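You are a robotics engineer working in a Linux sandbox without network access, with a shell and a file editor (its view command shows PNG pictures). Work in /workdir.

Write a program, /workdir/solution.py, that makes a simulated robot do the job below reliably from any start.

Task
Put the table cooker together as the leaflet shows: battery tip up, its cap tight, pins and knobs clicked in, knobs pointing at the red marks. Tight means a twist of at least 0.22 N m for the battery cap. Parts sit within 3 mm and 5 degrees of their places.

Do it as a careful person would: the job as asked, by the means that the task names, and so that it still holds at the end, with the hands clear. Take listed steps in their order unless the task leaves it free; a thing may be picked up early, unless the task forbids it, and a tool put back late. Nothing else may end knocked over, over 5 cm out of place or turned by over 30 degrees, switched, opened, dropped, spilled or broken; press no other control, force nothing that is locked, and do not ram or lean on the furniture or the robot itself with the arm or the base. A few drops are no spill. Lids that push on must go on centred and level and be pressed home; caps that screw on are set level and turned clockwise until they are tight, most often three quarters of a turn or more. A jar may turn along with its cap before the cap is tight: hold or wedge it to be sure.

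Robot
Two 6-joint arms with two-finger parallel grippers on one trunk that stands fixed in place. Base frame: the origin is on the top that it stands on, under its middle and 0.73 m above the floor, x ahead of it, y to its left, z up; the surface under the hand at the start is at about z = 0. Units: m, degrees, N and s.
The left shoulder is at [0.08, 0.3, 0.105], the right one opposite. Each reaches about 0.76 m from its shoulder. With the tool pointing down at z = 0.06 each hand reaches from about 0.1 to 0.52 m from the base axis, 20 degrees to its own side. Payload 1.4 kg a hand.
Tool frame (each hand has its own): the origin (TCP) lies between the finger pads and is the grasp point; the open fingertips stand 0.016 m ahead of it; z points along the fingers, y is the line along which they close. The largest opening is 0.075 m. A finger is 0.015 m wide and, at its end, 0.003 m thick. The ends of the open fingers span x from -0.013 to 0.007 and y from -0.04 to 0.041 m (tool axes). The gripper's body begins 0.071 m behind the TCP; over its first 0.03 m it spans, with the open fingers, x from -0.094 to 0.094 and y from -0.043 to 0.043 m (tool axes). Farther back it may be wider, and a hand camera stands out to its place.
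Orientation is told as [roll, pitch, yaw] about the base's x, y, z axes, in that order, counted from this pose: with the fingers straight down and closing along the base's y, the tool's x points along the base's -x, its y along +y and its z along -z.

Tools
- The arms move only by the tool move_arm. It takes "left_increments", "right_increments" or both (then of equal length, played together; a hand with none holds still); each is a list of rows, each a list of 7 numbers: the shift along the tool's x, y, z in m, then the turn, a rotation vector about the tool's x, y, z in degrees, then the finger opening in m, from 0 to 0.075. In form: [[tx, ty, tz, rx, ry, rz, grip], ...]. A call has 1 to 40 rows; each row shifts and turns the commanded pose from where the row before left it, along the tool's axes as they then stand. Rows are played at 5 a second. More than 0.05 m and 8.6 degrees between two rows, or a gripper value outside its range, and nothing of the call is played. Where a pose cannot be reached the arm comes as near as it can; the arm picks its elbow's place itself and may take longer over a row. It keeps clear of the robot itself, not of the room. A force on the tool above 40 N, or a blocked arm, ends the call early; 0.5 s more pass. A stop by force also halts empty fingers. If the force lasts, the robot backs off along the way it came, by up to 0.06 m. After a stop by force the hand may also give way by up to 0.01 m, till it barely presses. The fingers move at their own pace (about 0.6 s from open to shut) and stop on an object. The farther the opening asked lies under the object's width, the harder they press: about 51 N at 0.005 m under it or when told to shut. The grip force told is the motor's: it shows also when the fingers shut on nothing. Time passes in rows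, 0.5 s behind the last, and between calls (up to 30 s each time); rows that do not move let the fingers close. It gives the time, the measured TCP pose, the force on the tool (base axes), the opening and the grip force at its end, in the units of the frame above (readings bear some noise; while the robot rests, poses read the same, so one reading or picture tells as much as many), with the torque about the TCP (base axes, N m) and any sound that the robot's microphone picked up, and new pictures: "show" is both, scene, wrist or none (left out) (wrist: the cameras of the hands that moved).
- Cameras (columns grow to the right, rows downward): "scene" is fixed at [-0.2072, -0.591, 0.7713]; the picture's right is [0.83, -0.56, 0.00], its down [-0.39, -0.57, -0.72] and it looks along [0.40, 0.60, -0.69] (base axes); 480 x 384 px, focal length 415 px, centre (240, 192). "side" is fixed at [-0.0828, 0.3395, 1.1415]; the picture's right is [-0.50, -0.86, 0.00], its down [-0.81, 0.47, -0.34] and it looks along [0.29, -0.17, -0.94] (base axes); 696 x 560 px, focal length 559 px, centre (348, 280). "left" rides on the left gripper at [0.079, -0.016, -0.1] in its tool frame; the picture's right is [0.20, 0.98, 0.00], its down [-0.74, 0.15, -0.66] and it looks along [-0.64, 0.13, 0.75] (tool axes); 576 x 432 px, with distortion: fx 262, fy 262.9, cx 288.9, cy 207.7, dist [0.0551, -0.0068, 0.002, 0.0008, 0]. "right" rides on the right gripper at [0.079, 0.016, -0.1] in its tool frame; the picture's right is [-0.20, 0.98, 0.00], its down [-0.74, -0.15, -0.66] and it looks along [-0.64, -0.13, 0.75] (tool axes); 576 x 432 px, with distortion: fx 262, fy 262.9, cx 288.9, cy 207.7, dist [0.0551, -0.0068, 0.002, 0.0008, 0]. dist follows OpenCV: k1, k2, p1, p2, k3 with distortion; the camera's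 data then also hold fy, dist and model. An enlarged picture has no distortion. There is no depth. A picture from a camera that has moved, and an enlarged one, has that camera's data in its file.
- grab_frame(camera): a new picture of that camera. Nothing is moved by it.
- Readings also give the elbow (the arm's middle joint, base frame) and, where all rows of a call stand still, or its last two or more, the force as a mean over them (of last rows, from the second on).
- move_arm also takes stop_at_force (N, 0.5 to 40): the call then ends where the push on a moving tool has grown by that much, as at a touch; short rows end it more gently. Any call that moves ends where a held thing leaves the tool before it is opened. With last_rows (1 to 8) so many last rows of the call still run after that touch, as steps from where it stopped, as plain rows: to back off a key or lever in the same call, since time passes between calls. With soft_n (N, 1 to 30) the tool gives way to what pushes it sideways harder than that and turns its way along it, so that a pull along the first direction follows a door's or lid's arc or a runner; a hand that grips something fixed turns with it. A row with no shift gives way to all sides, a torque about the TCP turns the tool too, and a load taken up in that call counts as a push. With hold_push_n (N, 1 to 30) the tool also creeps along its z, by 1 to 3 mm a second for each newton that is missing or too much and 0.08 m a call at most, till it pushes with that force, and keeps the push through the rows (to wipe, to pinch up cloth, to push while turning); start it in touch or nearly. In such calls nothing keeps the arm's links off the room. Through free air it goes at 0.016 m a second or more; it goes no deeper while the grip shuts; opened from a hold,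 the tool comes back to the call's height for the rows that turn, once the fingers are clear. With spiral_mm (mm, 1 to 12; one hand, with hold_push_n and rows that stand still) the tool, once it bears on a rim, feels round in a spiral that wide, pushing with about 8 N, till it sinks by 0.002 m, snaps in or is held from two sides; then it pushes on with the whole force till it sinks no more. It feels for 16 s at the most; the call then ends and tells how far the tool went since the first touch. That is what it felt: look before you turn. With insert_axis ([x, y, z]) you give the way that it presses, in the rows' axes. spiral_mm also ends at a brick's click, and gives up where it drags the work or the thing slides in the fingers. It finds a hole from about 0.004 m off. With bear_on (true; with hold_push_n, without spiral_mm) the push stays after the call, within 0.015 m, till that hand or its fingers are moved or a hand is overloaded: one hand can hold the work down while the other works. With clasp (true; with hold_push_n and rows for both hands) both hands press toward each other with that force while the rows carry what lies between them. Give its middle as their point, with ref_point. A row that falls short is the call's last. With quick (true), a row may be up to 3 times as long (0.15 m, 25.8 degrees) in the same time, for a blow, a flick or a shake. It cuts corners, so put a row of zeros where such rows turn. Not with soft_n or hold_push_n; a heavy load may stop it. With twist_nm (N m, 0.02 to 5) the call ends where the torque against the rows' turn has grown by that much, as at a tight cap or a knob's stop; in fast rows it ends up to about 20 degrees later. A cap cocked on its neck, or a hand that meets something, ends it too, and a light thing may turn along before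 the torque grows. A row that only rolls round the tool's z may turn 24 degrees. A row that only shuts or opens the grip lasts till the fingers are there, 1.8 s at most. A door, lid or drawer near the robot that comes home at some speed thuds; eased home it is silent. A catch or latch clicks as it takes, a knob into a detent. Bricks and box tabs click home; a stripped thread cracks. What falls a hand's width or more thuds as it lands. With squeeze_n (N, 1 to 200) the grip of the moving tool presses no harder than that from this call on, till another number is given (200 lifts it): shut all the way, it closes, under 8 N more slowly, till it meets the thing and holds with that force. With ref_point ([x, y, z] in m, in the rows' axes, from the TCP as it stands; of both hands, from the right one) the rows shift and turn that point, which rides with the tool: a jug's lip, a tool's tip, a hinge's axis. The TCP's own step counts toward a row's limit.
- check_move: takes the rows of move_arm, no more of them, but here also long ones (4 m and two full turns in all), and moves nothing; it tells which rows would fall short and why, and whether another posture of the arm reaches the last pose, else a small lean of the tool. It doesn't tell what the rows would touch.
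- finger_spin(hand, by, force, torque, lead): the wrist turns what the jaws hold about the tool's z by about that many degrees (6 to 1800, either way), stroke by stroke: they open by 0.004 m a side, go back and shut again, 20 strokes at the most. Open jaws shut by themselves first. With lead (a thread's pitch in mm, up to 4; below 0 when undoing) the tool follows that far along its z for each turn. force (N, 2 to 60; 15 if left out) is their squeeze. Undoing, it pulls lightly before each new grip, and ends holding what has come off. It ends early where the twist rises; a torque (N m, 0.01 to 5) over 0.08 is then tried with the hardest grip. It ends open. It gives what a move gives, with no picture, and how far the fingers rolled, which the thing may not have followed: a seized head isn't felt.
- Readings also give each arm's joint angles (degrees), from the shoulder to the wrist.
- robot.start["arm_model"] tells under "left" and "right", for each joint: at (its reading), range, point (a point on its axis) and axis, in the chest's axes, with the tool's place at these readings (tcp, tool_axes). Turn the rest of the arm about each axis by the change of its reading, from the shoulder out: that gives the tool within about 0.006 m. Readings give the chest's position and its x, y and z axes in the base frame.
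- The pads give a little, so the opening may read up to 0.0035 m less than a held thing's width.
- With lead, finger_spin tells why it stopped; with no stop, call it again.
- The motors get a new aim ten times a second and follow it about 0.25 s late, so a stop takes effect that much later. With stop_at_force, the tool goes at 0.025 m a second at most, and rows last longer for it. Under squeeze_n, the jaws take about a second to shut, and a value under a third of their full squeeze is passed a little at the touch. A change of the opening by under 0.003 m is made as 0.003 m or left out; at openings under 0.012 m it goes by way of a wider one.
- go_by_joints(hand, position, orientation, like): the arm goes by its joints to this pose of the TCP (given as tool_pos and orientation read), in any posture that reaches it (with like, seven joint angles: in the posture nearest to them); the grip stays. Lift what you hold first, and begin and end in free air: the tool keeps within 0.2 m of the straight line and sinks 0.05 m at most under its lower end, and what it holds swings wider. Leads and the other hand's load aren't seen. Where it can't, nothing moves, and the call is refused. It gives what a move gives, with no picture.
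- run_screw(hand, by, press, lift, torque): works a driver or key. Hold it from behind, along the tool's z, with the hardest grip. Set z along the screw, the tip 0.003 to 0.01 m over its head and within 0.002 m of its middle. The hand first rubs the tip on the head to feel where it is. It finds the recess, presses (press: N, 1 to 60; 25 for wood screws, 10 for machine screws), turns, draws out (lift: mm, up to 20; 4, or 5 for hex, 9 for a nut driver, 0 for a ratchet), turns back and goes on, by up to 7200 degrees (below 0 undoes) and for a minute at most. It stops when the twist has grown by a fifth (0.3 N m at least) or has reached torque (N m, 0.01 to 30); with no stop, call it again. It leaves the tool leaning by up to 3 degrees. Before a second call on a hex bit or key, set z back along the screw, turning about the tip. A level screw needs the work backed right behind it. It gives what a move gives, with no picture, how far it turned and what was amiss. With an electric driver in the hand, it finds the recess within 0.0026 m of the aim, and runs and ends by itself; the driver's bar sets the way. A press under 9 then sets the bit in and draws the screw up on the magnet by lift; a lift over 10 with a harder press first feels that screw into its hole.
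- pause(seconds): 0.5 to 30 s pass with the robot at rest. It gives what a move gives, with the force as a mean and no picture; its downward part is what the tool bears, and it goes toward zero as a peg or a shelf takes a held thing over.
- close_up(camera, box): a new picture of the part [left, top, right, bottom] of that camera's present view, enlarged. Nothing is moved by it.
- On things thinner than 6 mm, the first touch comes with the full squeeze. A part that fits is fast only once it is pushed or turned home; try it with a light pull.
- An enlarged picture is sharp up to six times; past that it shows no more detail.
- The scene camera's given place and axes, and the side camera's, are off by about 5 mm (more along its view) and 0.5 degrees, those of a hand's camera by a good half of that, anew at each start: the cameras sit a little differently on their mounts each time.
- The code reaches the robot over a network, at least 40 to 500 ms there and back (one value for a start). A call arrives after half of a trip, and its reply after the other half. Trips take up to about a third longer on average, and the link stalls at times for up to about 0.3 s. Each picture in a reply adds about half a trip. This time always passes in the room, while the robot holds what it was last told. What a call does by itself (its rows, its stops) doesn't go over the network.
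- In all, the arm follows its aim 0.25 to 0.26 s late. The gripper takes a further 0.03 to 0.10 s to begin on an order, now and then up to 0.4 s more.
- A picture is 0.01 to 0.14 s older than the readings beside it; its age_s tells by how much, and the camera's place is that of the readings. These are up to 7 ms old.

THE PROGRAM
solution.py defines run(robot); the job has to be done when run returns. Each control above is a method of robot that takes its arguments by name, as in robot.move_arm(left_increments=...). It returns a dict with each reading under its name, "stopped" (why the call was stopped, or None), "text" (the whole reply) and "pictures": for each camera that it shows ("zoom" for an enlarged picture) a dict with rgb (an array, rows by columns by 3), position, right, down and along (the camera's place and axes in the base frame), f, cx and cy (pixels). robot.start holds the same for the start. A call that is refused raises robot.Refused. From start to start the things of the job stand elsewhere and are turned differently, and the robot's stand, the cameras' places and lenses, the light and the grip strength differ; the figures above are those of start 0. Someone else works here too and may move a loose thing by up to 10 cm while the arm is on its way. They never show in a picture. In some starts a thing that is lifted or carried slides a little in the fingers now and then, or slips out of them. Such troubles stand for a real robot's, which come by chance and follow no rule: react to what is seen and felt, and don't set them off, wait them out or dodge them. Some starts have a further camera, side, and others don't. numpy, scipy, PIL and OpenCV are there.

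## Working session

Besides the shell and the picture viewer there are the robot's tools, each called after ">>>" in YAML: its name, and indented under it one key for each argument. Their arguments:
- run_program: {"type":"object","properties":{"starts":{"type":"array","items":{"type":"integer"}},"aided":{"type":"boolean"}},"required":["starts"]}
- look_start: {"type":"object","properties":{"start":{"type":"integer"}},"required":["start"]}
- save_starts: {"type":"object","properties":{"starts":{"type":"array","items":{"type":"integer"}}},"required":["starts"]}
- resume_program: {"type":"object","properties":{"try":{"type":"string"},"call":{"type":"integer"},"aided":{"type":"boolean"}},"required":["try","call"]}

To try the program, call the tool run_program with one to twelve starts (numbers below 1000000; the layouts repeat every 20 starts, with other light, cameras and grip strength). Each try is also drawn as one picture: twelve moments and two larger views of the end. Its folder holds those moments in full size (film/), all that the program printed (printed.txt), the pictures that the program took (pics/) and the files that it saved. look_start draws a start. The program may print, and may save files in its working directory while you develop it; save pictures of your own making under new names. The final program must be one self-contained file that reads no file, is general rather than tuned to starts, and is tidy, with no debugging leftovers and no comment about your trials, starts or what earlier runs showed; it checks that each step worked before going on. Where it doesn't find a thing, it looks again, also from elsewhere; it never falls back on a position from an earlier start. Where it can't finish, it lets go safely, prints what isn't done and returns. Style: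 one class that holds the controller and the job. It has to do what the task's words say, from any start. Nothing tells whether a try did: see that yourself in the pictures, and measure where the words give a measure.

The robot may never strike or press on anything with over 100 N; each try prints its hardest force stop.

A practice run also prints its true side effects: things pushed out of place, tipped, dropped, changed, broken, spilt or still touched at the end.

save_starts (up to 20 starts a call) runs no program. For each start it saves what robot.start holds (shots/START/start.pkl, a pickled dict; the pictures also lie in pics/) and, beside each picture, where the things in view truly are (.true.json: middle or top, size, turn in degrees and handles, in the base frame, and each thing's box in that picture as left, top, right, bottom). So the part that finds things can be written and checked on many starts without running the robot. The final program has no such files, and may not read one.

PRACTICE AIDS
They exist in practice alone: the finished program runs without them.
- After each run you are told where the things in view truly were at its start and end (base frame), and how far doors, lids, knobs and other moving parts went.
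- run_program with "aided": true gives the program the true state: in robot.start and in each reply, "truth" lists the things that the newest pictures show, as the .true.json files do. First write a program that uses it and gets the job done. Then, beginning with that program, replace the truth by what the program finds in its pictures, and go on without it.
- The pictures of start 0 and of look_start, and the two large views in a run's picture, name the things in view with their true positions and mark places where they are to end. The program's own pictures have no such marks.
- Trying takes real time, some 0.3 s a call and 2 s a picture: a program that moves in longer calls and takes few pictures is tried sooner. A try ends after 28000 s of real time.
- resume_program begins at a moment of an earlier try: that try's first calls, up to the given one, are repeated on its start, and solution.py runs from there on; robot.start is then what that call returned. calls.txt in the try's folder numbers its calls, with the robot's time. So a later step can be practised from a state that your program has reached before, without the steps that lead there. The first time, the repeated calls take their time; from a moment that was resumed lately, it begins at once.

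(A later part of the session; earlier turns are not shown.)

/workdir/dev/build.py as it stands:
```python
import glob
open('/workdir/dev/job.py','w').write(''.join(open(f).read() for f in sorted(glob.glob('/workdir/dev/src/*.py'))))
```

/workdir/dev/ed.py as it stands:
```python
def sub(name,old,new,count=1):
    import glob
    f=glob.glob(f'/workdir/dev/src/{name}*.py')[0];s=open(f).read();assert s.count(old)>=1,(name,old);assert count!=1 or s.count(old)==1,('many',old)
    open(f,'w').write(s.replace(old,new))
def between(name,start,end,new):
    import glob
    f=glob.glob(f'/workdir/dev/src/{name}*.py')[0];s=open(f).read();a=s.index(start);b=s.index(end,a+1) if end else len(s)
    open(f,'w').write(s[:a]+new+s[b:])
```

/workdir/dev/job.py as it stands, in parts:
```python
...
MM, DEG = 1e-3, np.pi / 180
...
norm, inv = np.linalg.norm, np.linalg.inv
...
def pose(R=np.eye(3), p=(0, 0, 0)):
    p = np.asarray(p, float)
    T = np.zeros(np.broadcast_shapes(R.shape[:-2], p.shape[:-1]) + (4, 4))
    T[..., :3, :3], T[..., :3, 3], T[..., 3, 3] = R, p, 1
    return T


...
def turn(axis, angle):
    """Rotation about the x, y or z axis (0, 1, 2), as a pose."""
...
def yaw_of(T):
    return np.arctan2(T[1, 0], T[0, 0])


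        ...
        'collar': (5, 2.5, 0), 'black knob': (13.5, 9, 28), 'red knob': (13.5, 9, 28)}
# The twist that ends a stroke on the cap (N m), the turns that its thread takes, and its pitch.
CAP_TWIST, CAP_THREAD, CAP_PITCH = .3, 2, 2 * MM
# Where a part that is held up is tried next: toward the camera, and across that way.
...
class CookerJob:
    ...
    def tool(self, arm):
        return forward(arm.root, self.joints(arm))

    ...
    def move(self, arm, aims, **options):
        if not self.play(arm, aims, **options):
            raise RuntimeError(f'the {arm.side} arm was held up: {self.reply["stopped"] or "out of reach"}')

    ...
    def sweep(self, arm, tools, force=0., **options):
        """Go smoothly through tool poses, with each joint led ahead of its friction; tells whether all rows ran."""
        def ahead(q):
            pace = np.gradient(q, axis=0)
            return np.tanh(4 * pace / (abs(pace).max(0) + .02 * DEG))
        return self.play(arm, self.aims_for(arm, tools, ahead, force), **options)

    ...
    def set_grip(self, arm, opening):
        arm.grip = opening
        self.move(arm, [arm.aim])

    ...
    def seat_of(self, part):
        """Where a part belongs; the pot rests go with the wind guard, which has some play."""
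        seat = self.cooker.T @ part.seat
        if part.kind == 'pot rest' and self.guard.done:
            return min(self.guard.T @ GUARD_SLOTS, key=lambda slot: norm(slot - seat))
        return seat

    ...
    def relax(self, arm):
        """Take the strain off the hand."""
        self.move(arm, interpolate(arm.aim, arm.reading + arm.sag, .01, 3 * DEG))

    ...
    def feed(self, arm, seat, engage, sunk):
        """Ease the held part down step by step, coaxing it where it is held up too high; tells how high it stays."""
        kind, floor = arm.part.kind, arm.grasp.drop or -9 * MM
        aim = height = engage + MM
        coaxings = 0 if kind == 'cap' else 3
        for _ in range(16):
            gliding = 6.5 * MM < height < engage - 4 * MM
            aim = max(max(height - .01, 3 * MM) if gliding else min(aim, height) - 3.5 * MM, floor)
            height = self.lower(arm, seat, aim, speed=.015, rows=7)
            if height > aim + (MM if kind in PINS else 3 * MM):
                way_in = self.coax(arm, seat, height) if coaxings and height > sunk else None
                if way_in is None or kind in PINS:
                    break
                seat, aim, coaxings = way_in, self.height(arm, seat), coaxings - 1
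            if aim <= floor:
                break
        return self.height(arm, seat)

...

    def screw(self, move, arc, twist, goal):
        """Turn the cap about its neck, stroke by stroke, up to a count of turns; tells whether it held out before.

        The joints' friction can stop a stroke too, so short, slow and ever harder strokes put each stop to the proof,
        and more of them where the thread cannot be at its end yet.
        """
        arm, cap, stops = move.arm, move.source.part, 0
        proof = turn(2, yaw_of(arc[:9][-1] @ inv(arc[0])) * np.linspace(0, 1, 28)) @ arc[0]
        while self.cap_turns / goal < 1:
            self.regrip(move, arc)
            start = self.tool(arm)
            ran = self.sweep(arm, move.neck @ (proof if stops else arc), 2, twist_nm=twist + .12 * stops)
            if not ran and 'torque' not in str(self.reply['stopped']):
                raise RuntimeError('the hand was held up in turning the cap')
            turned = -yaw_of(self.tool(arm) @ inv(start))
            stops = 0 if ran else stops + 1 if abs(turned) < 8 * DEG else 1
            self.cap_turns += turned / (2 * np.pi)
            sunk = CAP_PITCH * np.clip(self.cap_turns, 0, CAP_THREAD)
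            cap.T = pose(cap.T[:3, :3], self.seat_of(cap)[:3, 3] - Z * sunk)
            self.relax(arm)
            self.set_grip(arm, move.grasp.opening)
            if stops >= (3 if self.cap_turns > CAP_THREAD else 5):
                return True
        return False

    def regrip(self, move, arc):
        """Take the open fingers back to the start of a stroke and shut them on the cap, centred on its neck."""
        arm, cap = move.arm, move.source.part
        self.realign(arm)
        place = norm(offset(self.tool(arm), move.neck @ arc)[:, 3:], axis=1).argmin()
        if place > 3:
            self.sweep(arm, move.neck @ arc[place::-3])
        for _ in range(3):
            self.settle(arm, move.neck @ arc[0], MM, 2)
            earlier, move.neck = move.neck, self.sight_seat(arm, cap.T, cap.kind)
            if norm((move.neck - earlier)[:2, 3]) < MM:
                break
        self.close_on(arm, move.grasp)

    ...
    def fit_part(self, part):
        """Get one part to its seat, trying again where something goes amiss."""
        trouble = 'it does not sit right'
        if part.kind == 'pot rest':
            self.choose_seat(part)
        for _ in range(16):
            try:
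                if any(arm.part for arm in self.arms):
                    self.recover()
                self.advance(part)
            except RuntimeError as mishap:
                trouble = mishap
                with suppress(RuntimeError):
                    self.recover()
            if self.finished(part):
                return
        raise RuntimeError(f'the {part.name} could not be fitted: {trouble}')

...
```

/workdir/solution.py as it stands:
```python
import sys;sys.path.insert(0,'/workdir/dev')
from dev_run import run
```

```bash
cd /workdir/runs; for s in 200 241 243 246 253 265; do echo == $s; grep -E "PLAN|! advance|STOPPED|grip 0.0" 029_start$s/log.txt | cut -c1-150 | head -42 ; done
```

```text
== 200
 159   PLAN ring cover  left final=True c1.7 t10 [455.6 526.3 0.0 yaw 40.0 tilt 0.0] -> [255.1 211.3 84.0 yaw 3.7 tilt 0.0] cpu 0
 173    grip 0.0 57.9 50.6
 217  ! advance: RuntimeError('the ring cover does not go in')
 219   PLAN held final=False c0.1 [200.0 480.0 0.0 yaw 0.0 tilt 0.0]
 234   PLAN ring cover  left final=True c0.2 t10 [200.0 480.0 0.0 yaw 0.0 tilt 0.0] -> [255.1 211.3 84.0 yaw -76.3 tilt 0.0] cpu 0
 243    grip 0.0 57.9 51.5
 289  ! advance: RuntimeError('the ring cover does not go in')
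 291   PLAN held final=False c0.8 [420.0 520.0 0.0 yaw 20.0 tilt 0.0]
 306   PLAN ring cover  left final=True c1.6 t10 [420.0 520.0 0.0 yaw 30.0 tilt 0.0] -> [255.1 211.3 84.0 yaw 53.7 tilt 0.0] cpu 1
 316    grip 0.0 57.6 50.7
 360  ! advance: RuntimeError('the ring cover does not go in')
 362   PLAN held final=False c0.2 [380.0 520.0 0.0 yaw -20.0 tilt 0.0]
 377   PLAN ring cover  left final=True c1.1 t10 [380.0 520.0 0.0 yaw -20.0 tilt 0.0] -> [255.1 211.3 84.0 yaw -36.3 tilt 0.0] cpu 0
 386    grip 0.0 57.6 51.3
 425  ! advance: RuntimeError('the ring cover does not go in')
 427   PLAN held final=False c0.1 [380.0 500.0 0.0 yaw 80.0 tilt 0.0]
 442   PLAN ring cover  left final=True c1.1 t10 [380.0 500.0 0.0 yaw 80.0 tilt 0.0] -> [255.1 211.3 84.0 yaw -126.3 tilt 0.0] cpu 0
 448  ! advance: Quit('real time limit')
== 241
 122 PLAN wall ring cover 15 left c9.4 w14.3 [342.1 566.0 0.0 yaw 130.0 tilt 0.0] [140.0 520.0 0.0 yaw 80.0 tilt 0.0]
 132  grip 0.0 12.7 56.8
 146 PLAN wall ring cover 30 left c11.9 w14.1 [140.0 520.0 0.0 yaw 30.0 tilt 0.0] [460.0 580.0 0.0 yaw 40.0 tilt 0.0]
 157  grip 0.0 12.5 58.2
 170 PLAN wall ring cover 42 left c15.0 w13.8 [460.0 580.0 0.0 yaw 30.0 tilt 0.0] [480.0 -140.0 0.0 yaw -40.0 tilt 0.0]
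 182  grip 0.0 12.7 57.2
 196 PLAN wall collar 0 right c10.7 w14.2 [-12.7 -165.4 0.0 yaw 10.0 tilt 0.0] [280.0 -140.0 0.0 yaw 0.0 tilt 0.0]
 200 PLAN wall failed the right arm cannot get to the collar
 200 PLAN wall collar 15 None
 200 PLAN wall flame ring 15 None
 200 PLAN wall flame ring 42 left c15.1 w9.6 [185.7 610.3 0.0 yaw -140.0 tilt 0.0] [500.0 600.0 0.0 yaw 180.0 tilt 0.0]
 210  grip 0.0 8.3 57.3
== 243
 126 PLAN wall collar 30 right c11.2 w12.3 [152.4 -68.2 0.0 yaw -160.0 tilt 0.0] [540.0 -320.0 0.0 yaw 100.0 tilt 0.0]
 138  grip 0.0 11.2 59.7
 151 PLAN wall collar 42 right c16.5 w11.8 [540.0 -320.0 0.0 yaw -150.0 tilt 0.0] [120.0 0.0 0.0 yaw -100.0 tilt 0.0]
 156   PLAN hemmed 1 False
 163  grip 0.0 10.3 60.1
 177 PLAN wall collar -12 left c11.7 w15.3 [120.0 0.0 0.0 yaw 130.0 tilt 0.0] [140.0 60.0 0.0 yaw 100.0 tilt 0.0]
 191  grip 0.0 9.0 59.9
 191 PLAN wall failed the fingers have missed the part
 196 PLAN wall ring cover 0 left c9.0 w14.9 [179.7 366.9 0.0 yaw -70.0 tilt 0.0] [440.0 80.0 0.0 yaw 40.0 tilt 0.0]
 205  grip 0.0 13.8 59.7
 220 PLAN wall ring cover -12 left c9.2 w15.7 [440.0 80.0 0.0 yaw 60.0 tilt 0.0] [460.0 260.0 0.0 yaw -100.0 tilt 0.0]
 229  grip 0.0 14.4 59.8
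 244 PLAN wall ring cover 30 left c11.3 w14.1 [460.0 260.0 0.0 yaw -100.0 tilt 0.0] [420.0 480.0 0.0 yaw 180.0 tilt 0.0]
 254  grip 0.0 13.0 60.5
 268 PLAN wall flame ring -12 left c9.3 w11.1 [337.1 465.9 0.0 yaw -180.0 tilt 0.0] [80.0 -80.0 0.0 yaw 180.0 tilt 0.0]
 278  grip 0.0 9.7 60.5
== 246
 242 PLAN wall flame ring 30 left c11.2 w9.9 [215.7 639.2 0.0 yaw 30.0 tilt 0.0] [420.0 -100.0 0.0 yaw 0.0 tilt 0.0]
 253  grip 0.0 9.1 59.0
 267 PLAN wall flame ring 0 right c9.0 w10.5 [420.0 -100.0 0.0 yaw 80.0 tilt 0.0] [240.0 -40.0 0.0 yaw 20.0 tilt 0.0]
 278  grip 0.0 9.6 58.7
 293 PLAN wall collar 15 left c9.4 w13.0 [236.2 -135.9 0.0 yaw -100.0 tilt 0.0] [220.0 620.0 0.0 yaw 20.0 tilt 0.0]
 306  grip 0.0 10.8 59.0
 320 PLAN wall collar 30 left c11.3 w12.3 [220.0 620.0 0.0 yaw 30.0 tilt 0.0] [200.0 -140.0 0.0 yaw 0.0 tilt 0.0]
 329  grip 0.0 10.1 59.1
 343 PLAN wall collar 0 right c9.0 w14.2 [200.0 -140.0 0.0 yaw 0.0 tilt 0.0] [300.0 -140.0 0.0 yaw 0.0 tilt 0.0]
 349 PLAN wall ring cover 42 None
 349 PLAN wall ring cover 15 None
== 253
 138 PLAN wall ring cover 30 None
 138 PLAN wall ring cover 0 None
 138 PLAN wall ring cover 15 None
 138 PLAN wall collar 42 right c14.5 w11.8 [258.8 -177.2 0.0 yaw 160.0 tilt 0.0] [280.0 -120.0 0.0 yaw 180.0 tilt 0.0]
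 151  grip 0.0 10.3 59.3
 164 PLAN wall collar 15 right c9.4 w13.0 [280.0 -120.0 0.0 yaw 180.0 tilt 0.0] [140.0 0.0 0.0 yaw -120.0 tilt 0.0]
 173  grip 0.0 10.9 58.8
 188 PLAN wall flame ring 15 left c9.4 w10.0 [379.2 655.2 0.0 yaw 150.0 tilt 0.0] [360.0 660.0 0.0 yaw 160.0 tilt 0.0]
 202  grip 0.0 8.9 59.4
 216 PLAN wall flame ring 30 left c11.3 w9.9 [360.0 660.0 0.0 yaw 40.0 tilt 0.0] [240.0 -120.0 0.0 yaw 0.0 tilt 0.0]
 228  grip 0.0 8.9 59.1
== 265
 205   PLAN collar  left final=True c1.5 t10 [194.6 31.7 0.0 yaw 30.0 tilt 0.0] -> [359.4 36.5 56.0 yaw -12.4 tilt 0.0] cpu 3
 216    grip 0.0 42.8 50.0
 237   PLAN black knob  right final=False c0.2 t10 [257.4 -308.6 0.0 yaw 136.1 tilt 0.0] -> [100.0 80.0 0.0 yaw -75.0 tilt 0.0] cpu 5
 248    grip 0.0 30.8 51.3
 262   PLAN collar  right final=True c6.3 t-38 [151.2 -299.1 0.0 yaw -0.0 tilt 0.0] -> [301.4 38.9 56.0 yaw 157.6 tilt 0.0] cpu 7
 264  ! advance: RuntimeError('the right arm cannot get to the collar')
 268   PLAN collar 0.0025 right final=True c9.4 t-38 [151.2 -299.1 0.0 yaw 20.0 tilt 0.0] -> [301.4 38.9 56.0 yaw 157.6 tilt 0.0] cpu 11
 270  ! advance: RuntimeError('the right arm cannot get to the collar')
 270   PLAN collar 0.005 right final=True c8.8 t-44 [151.2 -299.1 0.0 yaw 70.0 tilt 0.0] -> [301.4 38.9 56.0 yaw 167.6 tilt 0.0] cpu 23
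 272  ! advance: RuntimeError('the right arm cannot get to the collar')
 272   PLAN collar 0.005 right final=True c10.0 t-44 [151.2 -299.1 0.0 yaw -30.0 tilt 0.0] -> [301.4 38.9 56.0 yaw 167.6 tilt 0.0] cpu 23
 279  ! advance: RuntimeError('the fingers do not get round the collar')
 283   PLAN collar 0.005 right final=True c11.5 t-38 [151.2 -299.1 0.0 yaw 40.0 tilt 0.0] -> [301.4 38.9 56.0 yaw 157.6 tilt 0.0] cpu 20
 285  ! advance: RuntimeError('the right arm cannot get to the collar')
 285   PLAN collar 0.005 right final=True c13.5 t-38 [151.2 -299.1 0.0 yaw -20.0 tilt 0.0] -> [301.4 38.9 56.0 yaw 157.6 tilt 0.0] cpu 21
 294    grip 0.0 41.9 51.4
 320   PLAN collar  right final=True c3.0 t-10 [306.7 38.5 58.1 yaw 167.6 tilt 7.9] -> [301.4 38.9 56.0 yaw -52.4 tilt 0.0] cpu 2
 330    grip 0.0 42.6 50.8
```

```bash
cd /workdir/dev; python - <<'EOF'
from ed import *
between('9b','    def screw(self','    def regrip(self','''    def screw(self, move, arc, twist, goal):
        """Turn the cap about its neck, stroke by stroke, up to a count of turns; tells whether it held out before.

        The joints' friction can stop a stroke too, so each stop is put to the proof by short strokes that nothing
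        stops: the hand trails these by more than CAP_LAG only where the cap takes about twice the twist asked for.
        """
        arm, cap, held = move.arm, move.source.part, 0
        proof = turn(2, -np.sign(goal) * np.linspace(0, 6, 9) * DEG) @ arc[0]
        while held < 3 and self.cap_turns / goal < 1:
            self.regrip(move, arc)
            start, tools = self.tool(arm), move.neck @ (proof if held else arc)
            ran = self.sweep(arm, tools, 2, **({} if held else {'twist_nm': twist}))
            if not ran and 'torque' not in str(self.reply['stopped']):
                raise RuntimeError('the hand was held up in turning the cap')
            followed = ran and abs(yaw_of(self.tool(arm) @ inv(tools[-1]))) < CAP_LAG
            twist, held = twist + .15 * (followed and held > 0), 0 if followed else held + 1
            self.cap_turns -= yaw_of(self.tool(arm) @ inv(start)) / (2 * np.pi)
            sunk = CAP_PITCH * np.clip(self.cap_turns, 0, CAP_THREAD)
            cap.T = pose(cap.T[:3, :3], self.seat_of(cap)[:3, 3] - Z * sunk)
            self.relax(arm)
            self.set_grip(arm, move.grasp.opening)
        return held == 3

''')
sub('3',"""# The twist that ends a stroke on the cap (N m), the turns that its thread takes, and its pitch.
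CAP_TWIST, CAP_THREAD, CAP_PITCH = .3, 2, 2 * MM""","""# The twist that ends a stroke on the cap (N m), the wrist's lag at a tight cap, and its thread's turns and pitch.
CAP_TWIST, CAP_LAG, CAP_THREAD, CAP_PITCH = .3, 2.6 * DEG, 2, 2 * MM""")
sub('9b',"""        for _ in range(16):
            try:""","""        for _ in range(24):
            try:""")
sub('9b',"""                trouble = mishap
""","""                trouble = mishap
                print(f'A setback with the {part.name}: {mishap}.')
""")
EOF
python build.py; python lint.py; grep -n "def yaw_of" -A3 job.py; sed -n 1,32p job.py; grep -n "def tighten" -A62 job.py
```

```text
2703 lines
70:def yaw_of(T):
71-    return np.arctan2(T[1, 0], T[0, 0])
72-
73-
"""Put the table cooker together as its leaflet shows.

The hand cameras find the things by colour and measure them by fitting their
edges. Views of the cooker calibrate both arms. Each part is then fetched with
a planned grasp, lined up over its seat, eased in and checked in a picture.
Lengths are in metres and angles in radians; shapes are drawn in millimetres.
"""
import re
from contextlib import suppress
from itertools import product
from types import SimpleNamespace as Record

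import cv2
import numpy as np
from scipy.optimize import least_squares
from scipy.sparse.csgraph import dijkstra
from scipy.spatial import ConvexHull, cKDTree
from scipy.spatial.transform import Rotation

MM, DEG = 1e-3, np.pi / 180
X, Y, Z = np.eye(3)
norm, inv = np.linalg.norm, np.linalg.inv


# ---------------------------------------------------------------- poses

def pose(R=np.eye(3), p=(0, 0, 0)):
    p = np.asarray(p, float)
    T = np.zeros(np.broadcast_shapes(R.shape[:-2], p.shape[:-1]) + (4, 4))
    T[..., :3, :3], T[..., :3, 3], T[..., 3, 3] = R, p, 1
    return T

2560:    def tighten(self, move):
2561-        """Screw the cap down; one that jams early or never takes is left loose, to be set on anew."""
2562-        arm, cap, rise = move.arm, move.source.part, move.source.rise
2563-        self.hover(move, cap.T @ move.arc[[0, -1]])
2564-        move.neck = self.sight_seat(arm, cap.T, cap.kind)
2565-        self.settle(arm, raised(move.neck @ move.arc[0], .65 * rise), 2 * MM, 2)
2566-        self.ease(arm, move.neck @ move.arc[0], speed=.04, rows=3)
2567-        resisted = self.screw(move, move.arc, CAP_TWIST, 2 * CAP_THREAD)
2568-        self.cap_tight = cap.done = resisted and self.cap_turns > .75
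2569-        print(f'The cap is {"" if self.cap_tight else "not "}tight after {self.cap_turns:.2f} turns.')
2570-        if resisted and not self.cap_tight:
2571-            self.screw(move, move.arc[::-1], 2 * CAP_TWIST, -.25)
2572-        self.cap_turns = 0
2573-        self.withdraw(arm, rise)
2574-
2575-    def screw(self, move, arc, twist, goal):
2576-        """Turn the cap about its neck, stroke by stroke, up to a count of turns; tells whether it held out before.
2577-
2578-        The joints' friction can stop a stroke too, so each stop is put to the proof by short strokes that nothing
2579-        stops: the hand trails these by more than CAP_LAG only where the cap takes about twice the twist asked for.
2580-        """
2581-        arm, cap, held = move.arm, move.source.part, 0
2582-        proof = turn(2, -np.sign(goal) * np.linspace(0, 6, 9) * DEG) @ arc[0]
2583-        while held < 3 and self.cap_turns / goal < 1:
2584-            self.regrip(move, arc)
2585-            start, tools = self.tool(arm), move.neck @ (proof if held else arc)
2586-            ran = self.sweep(arm, tools, 2, **({} if held else {'twist_nm': twist}))
2587-            if not ran and 'torque' not in str(self.reply['stopped']):
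2588-                raise RuntimeError('the hand was held up in turning the cap')
2589-            followed = ran and abs(yaw_of(self.tool(arm) @ inv(tools[-1]))) < CAP_LAG
2590-            twist, held = twist + .15 * (followed and held > 0), 0 if followed else held + 1
2591-            self.cap_turns -= yaw_of(self.tool(arm) @ inv(start)) / (2 * np.pi)
2592-            sunk = CAP_PITCH * np.clip(self.cap_turns, 0, CAP_THREAD)
2593-            cap.T = pose(cap.T[:3, :3], self.seat_of(cap)[:3, 3] - Z * sunk)
2594-            self.relax(arm)
2595-            self.set_grip(arm, move.grasp.opening)
2596-        return held == 3
2597-
2598-    def regrip(self, move, arc):
2599-        """Take the open fingers back to the start of a stroke and shut them on the cap, centred on its neck."""
2600-        arm, cap = move.arm, move.source.part
2601-        self.realign(arm)
2602-        place = norm(offset(self.tool(arm), move.neck @ arc)[:, 3:], axis=1).argmin()
2603-        if place > 3:
2604-            self.sweep(arm, move.neck @ arc[place::-3])
2605-        for _ in range(3):
2606-            self.settle(arm, move.neck @ arc[0], MM, 2)
2607-            earlier, move.neck = move.neck, self.sight_seat(arm, cap.T, cap.kind)
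2608-            if norm((move.neck - earlier)[:2, 3]) < MM:
2609-                break
2610-        self.close_on(arm, move.grasp)
2611-
2612-    # ------------------------------------------------------------ the job
2613-
2614-    def recover(self):
2615-        """After a mishap: note what was lost, get clear, put down what is still held, and draw back."""
2616-        for arm in self.arms:
2617-            if arm.part and self.opening(arm) < max(arm.grasp.width - 4 * MM, .8 * MM):
2618-                arm.part.last, arm.part.T, arm.part = self.tool(arm) @ arm.hold, None, None
2619-            if not self.parked(arm):
2620-                with suppress(RuntimeError):
2621-                    arm.sag = np.zeros(6)
2622-                    self.relax(arm)
```

```bash
cd /workdir/dev && python build.py && python lint.py; cp job.py job_v030.py; cp job.py /workdir/solution.py; wc -l /workdir/solution.py; python -c "import ast;ast.parse(open('/workdir/solution.py').read())"; grep -n "def screw" -A75 /workdir/solution.py
```

```text
2703 lines
2703 /workdir/solution.py
2575:    def screw(self, move, arc, twist, goal):
2576-        """Turn the cap about its neck, stroke by stroke, up to a count of turns; tells whether it held out before.
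2577-
2578-        The joints' friction can stop a stroke too, so each stop is put to the proof by short strokes that nothing
2579-        stops: the hand trails these by more than CAP_LAG only where the cap takes about twice the twist asked for.
2580-        """
2581-        arm, cap, held = move.arm, move.source.part, 0
2582-        proof = turn(2, -np.sign(goal) * np.linspace(0, 6, 9) * DEG) @ arc[0]
2583-        while held < 3 and self.cap_turns / goal < 1:
2584-            self.regrip(move, arc)
2585-            start, tools = self.tool(arm), move.neck @ (proof if held else arc)
2586-            ran = self.sweep(arm, tools, 2, **({} if held else {'twist_nm': twist}))
2587-            if not ran and 'torque' not in str(self.reply['stopped']):
2588-                raise RuntimeError('the hand was held up in turning the cap')
2589-            followed = ran and abs(yaw_of(self.tool(arm) @ inv(tools[-1]))) < CAP_LAG
2590-            twist, held = twist + .15 * (followed and held > 0), 0 if followed else held + 1
2591-            self.cap_turns -= yaw_of(self.tool(arm) @ inv(start)) / (2 * np.pi)
2592-            sunk = CAP_PITCH * np.clip(self.cap_turns, 0, CAP_THREAD)
2593-            cap.T = pose(cap.T[:3, :3], self.seat_of(cap)[:3, 3] - Z * sunk)
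2594-            self.relax(arm)
2595-            self.set_grip(arm, move.grasp.opening)
2596-        return held == 3
2597-
2598-    def regrip(self, move, arc):
2599-        """Take the open fingers back to the start of a stroke and shut them on the cap, centred on its neck."""
2600-        arm, cap = move.arm, move.source.part
2601-        self.realign(arm)
2602-        place = norm(offset(self.tool(arm), move.neck @ arc)[:, 3:], axis=1).argmin()
2603-        if place > 3:
2604-            self.sweep(arm, move.neck @ arc[place::-3])
2605-        for _ in range(3):
2606-            self.settle(arm, move.neck @ arc[0], MM, 2)
2607-            earlier, move.neck = move.neck, self.sight_seat(arm, cap.T, cap.kind)
2608-            if norm((move.neck - earlier)[:2, 3]) < MM:
2609-                break
2610-        self.close_on(arm, move.grasp)
2611-
2612-    # ------------------------------------------------------------ the job
2613-
2614-    def recover(self):
2615-        """After a mishap: note what was lost, get clear, put down what is still held, and draw back."""
2616-        for arm in self.arms:
2617-            if arm.part and self.opening(arm) < max(arm.grasp.width - 4 * MM, .8 * MM):
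2618-                arm.part.last, arm.part.T, arm.part = self.tool(arm) @ arm.hold, None, None
2619-            if not self.parked(arm):
2620-                with suppress(RuntimeError):
2621-                    arm.sag = np.zeros(6)
2622-                    self.relax(arm)
2623-                    if not arm.part and not arm.grip:
2624-                        self.set_grip(arm, min(self.opening(arm) + .012, OPEN))
2625-                    self.withdraw(arm, .03)
2626-            if arm.part:
2627-                self.put(self.plan_held(arm, False))
2628-            self.park(arm)
2629-
2630-    def advance(self, part):
2631-        """Take a part one move nearer to its seat, or screw it down there."""
2632-        if part.T is None:
2633-            self.find_again(part)
2634-            seat = self.seat_of(part)
2635-            if part.kind not in PINS + KNOBS and not apart(part.kind, seat, part.T, MM, DEG):
2636-                part.done = self.check_seat(self.left if self.parked(self.right) else self.right, part)
2637-                return
2638-        self.prop_pins()
2639-        move = self.plan_turning(part) if part.done else self.plan(part)
2640-        if not move:
2641-            part.last, part.T = part.T, None
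2642-            raise RuntimeError(f'the hands cannot get at the {part.name}')
2643-        twin = move.source.part
2644-        if twin.kind == part.kind:
2645-            twin.T, part.T, move.source.part = part.T, twin.T, part
2646-        T, went_well = move.take, False
2647-        try:
2648-            if part.done:
2649-                self.tighten(move)
2650-                went_well = True
```

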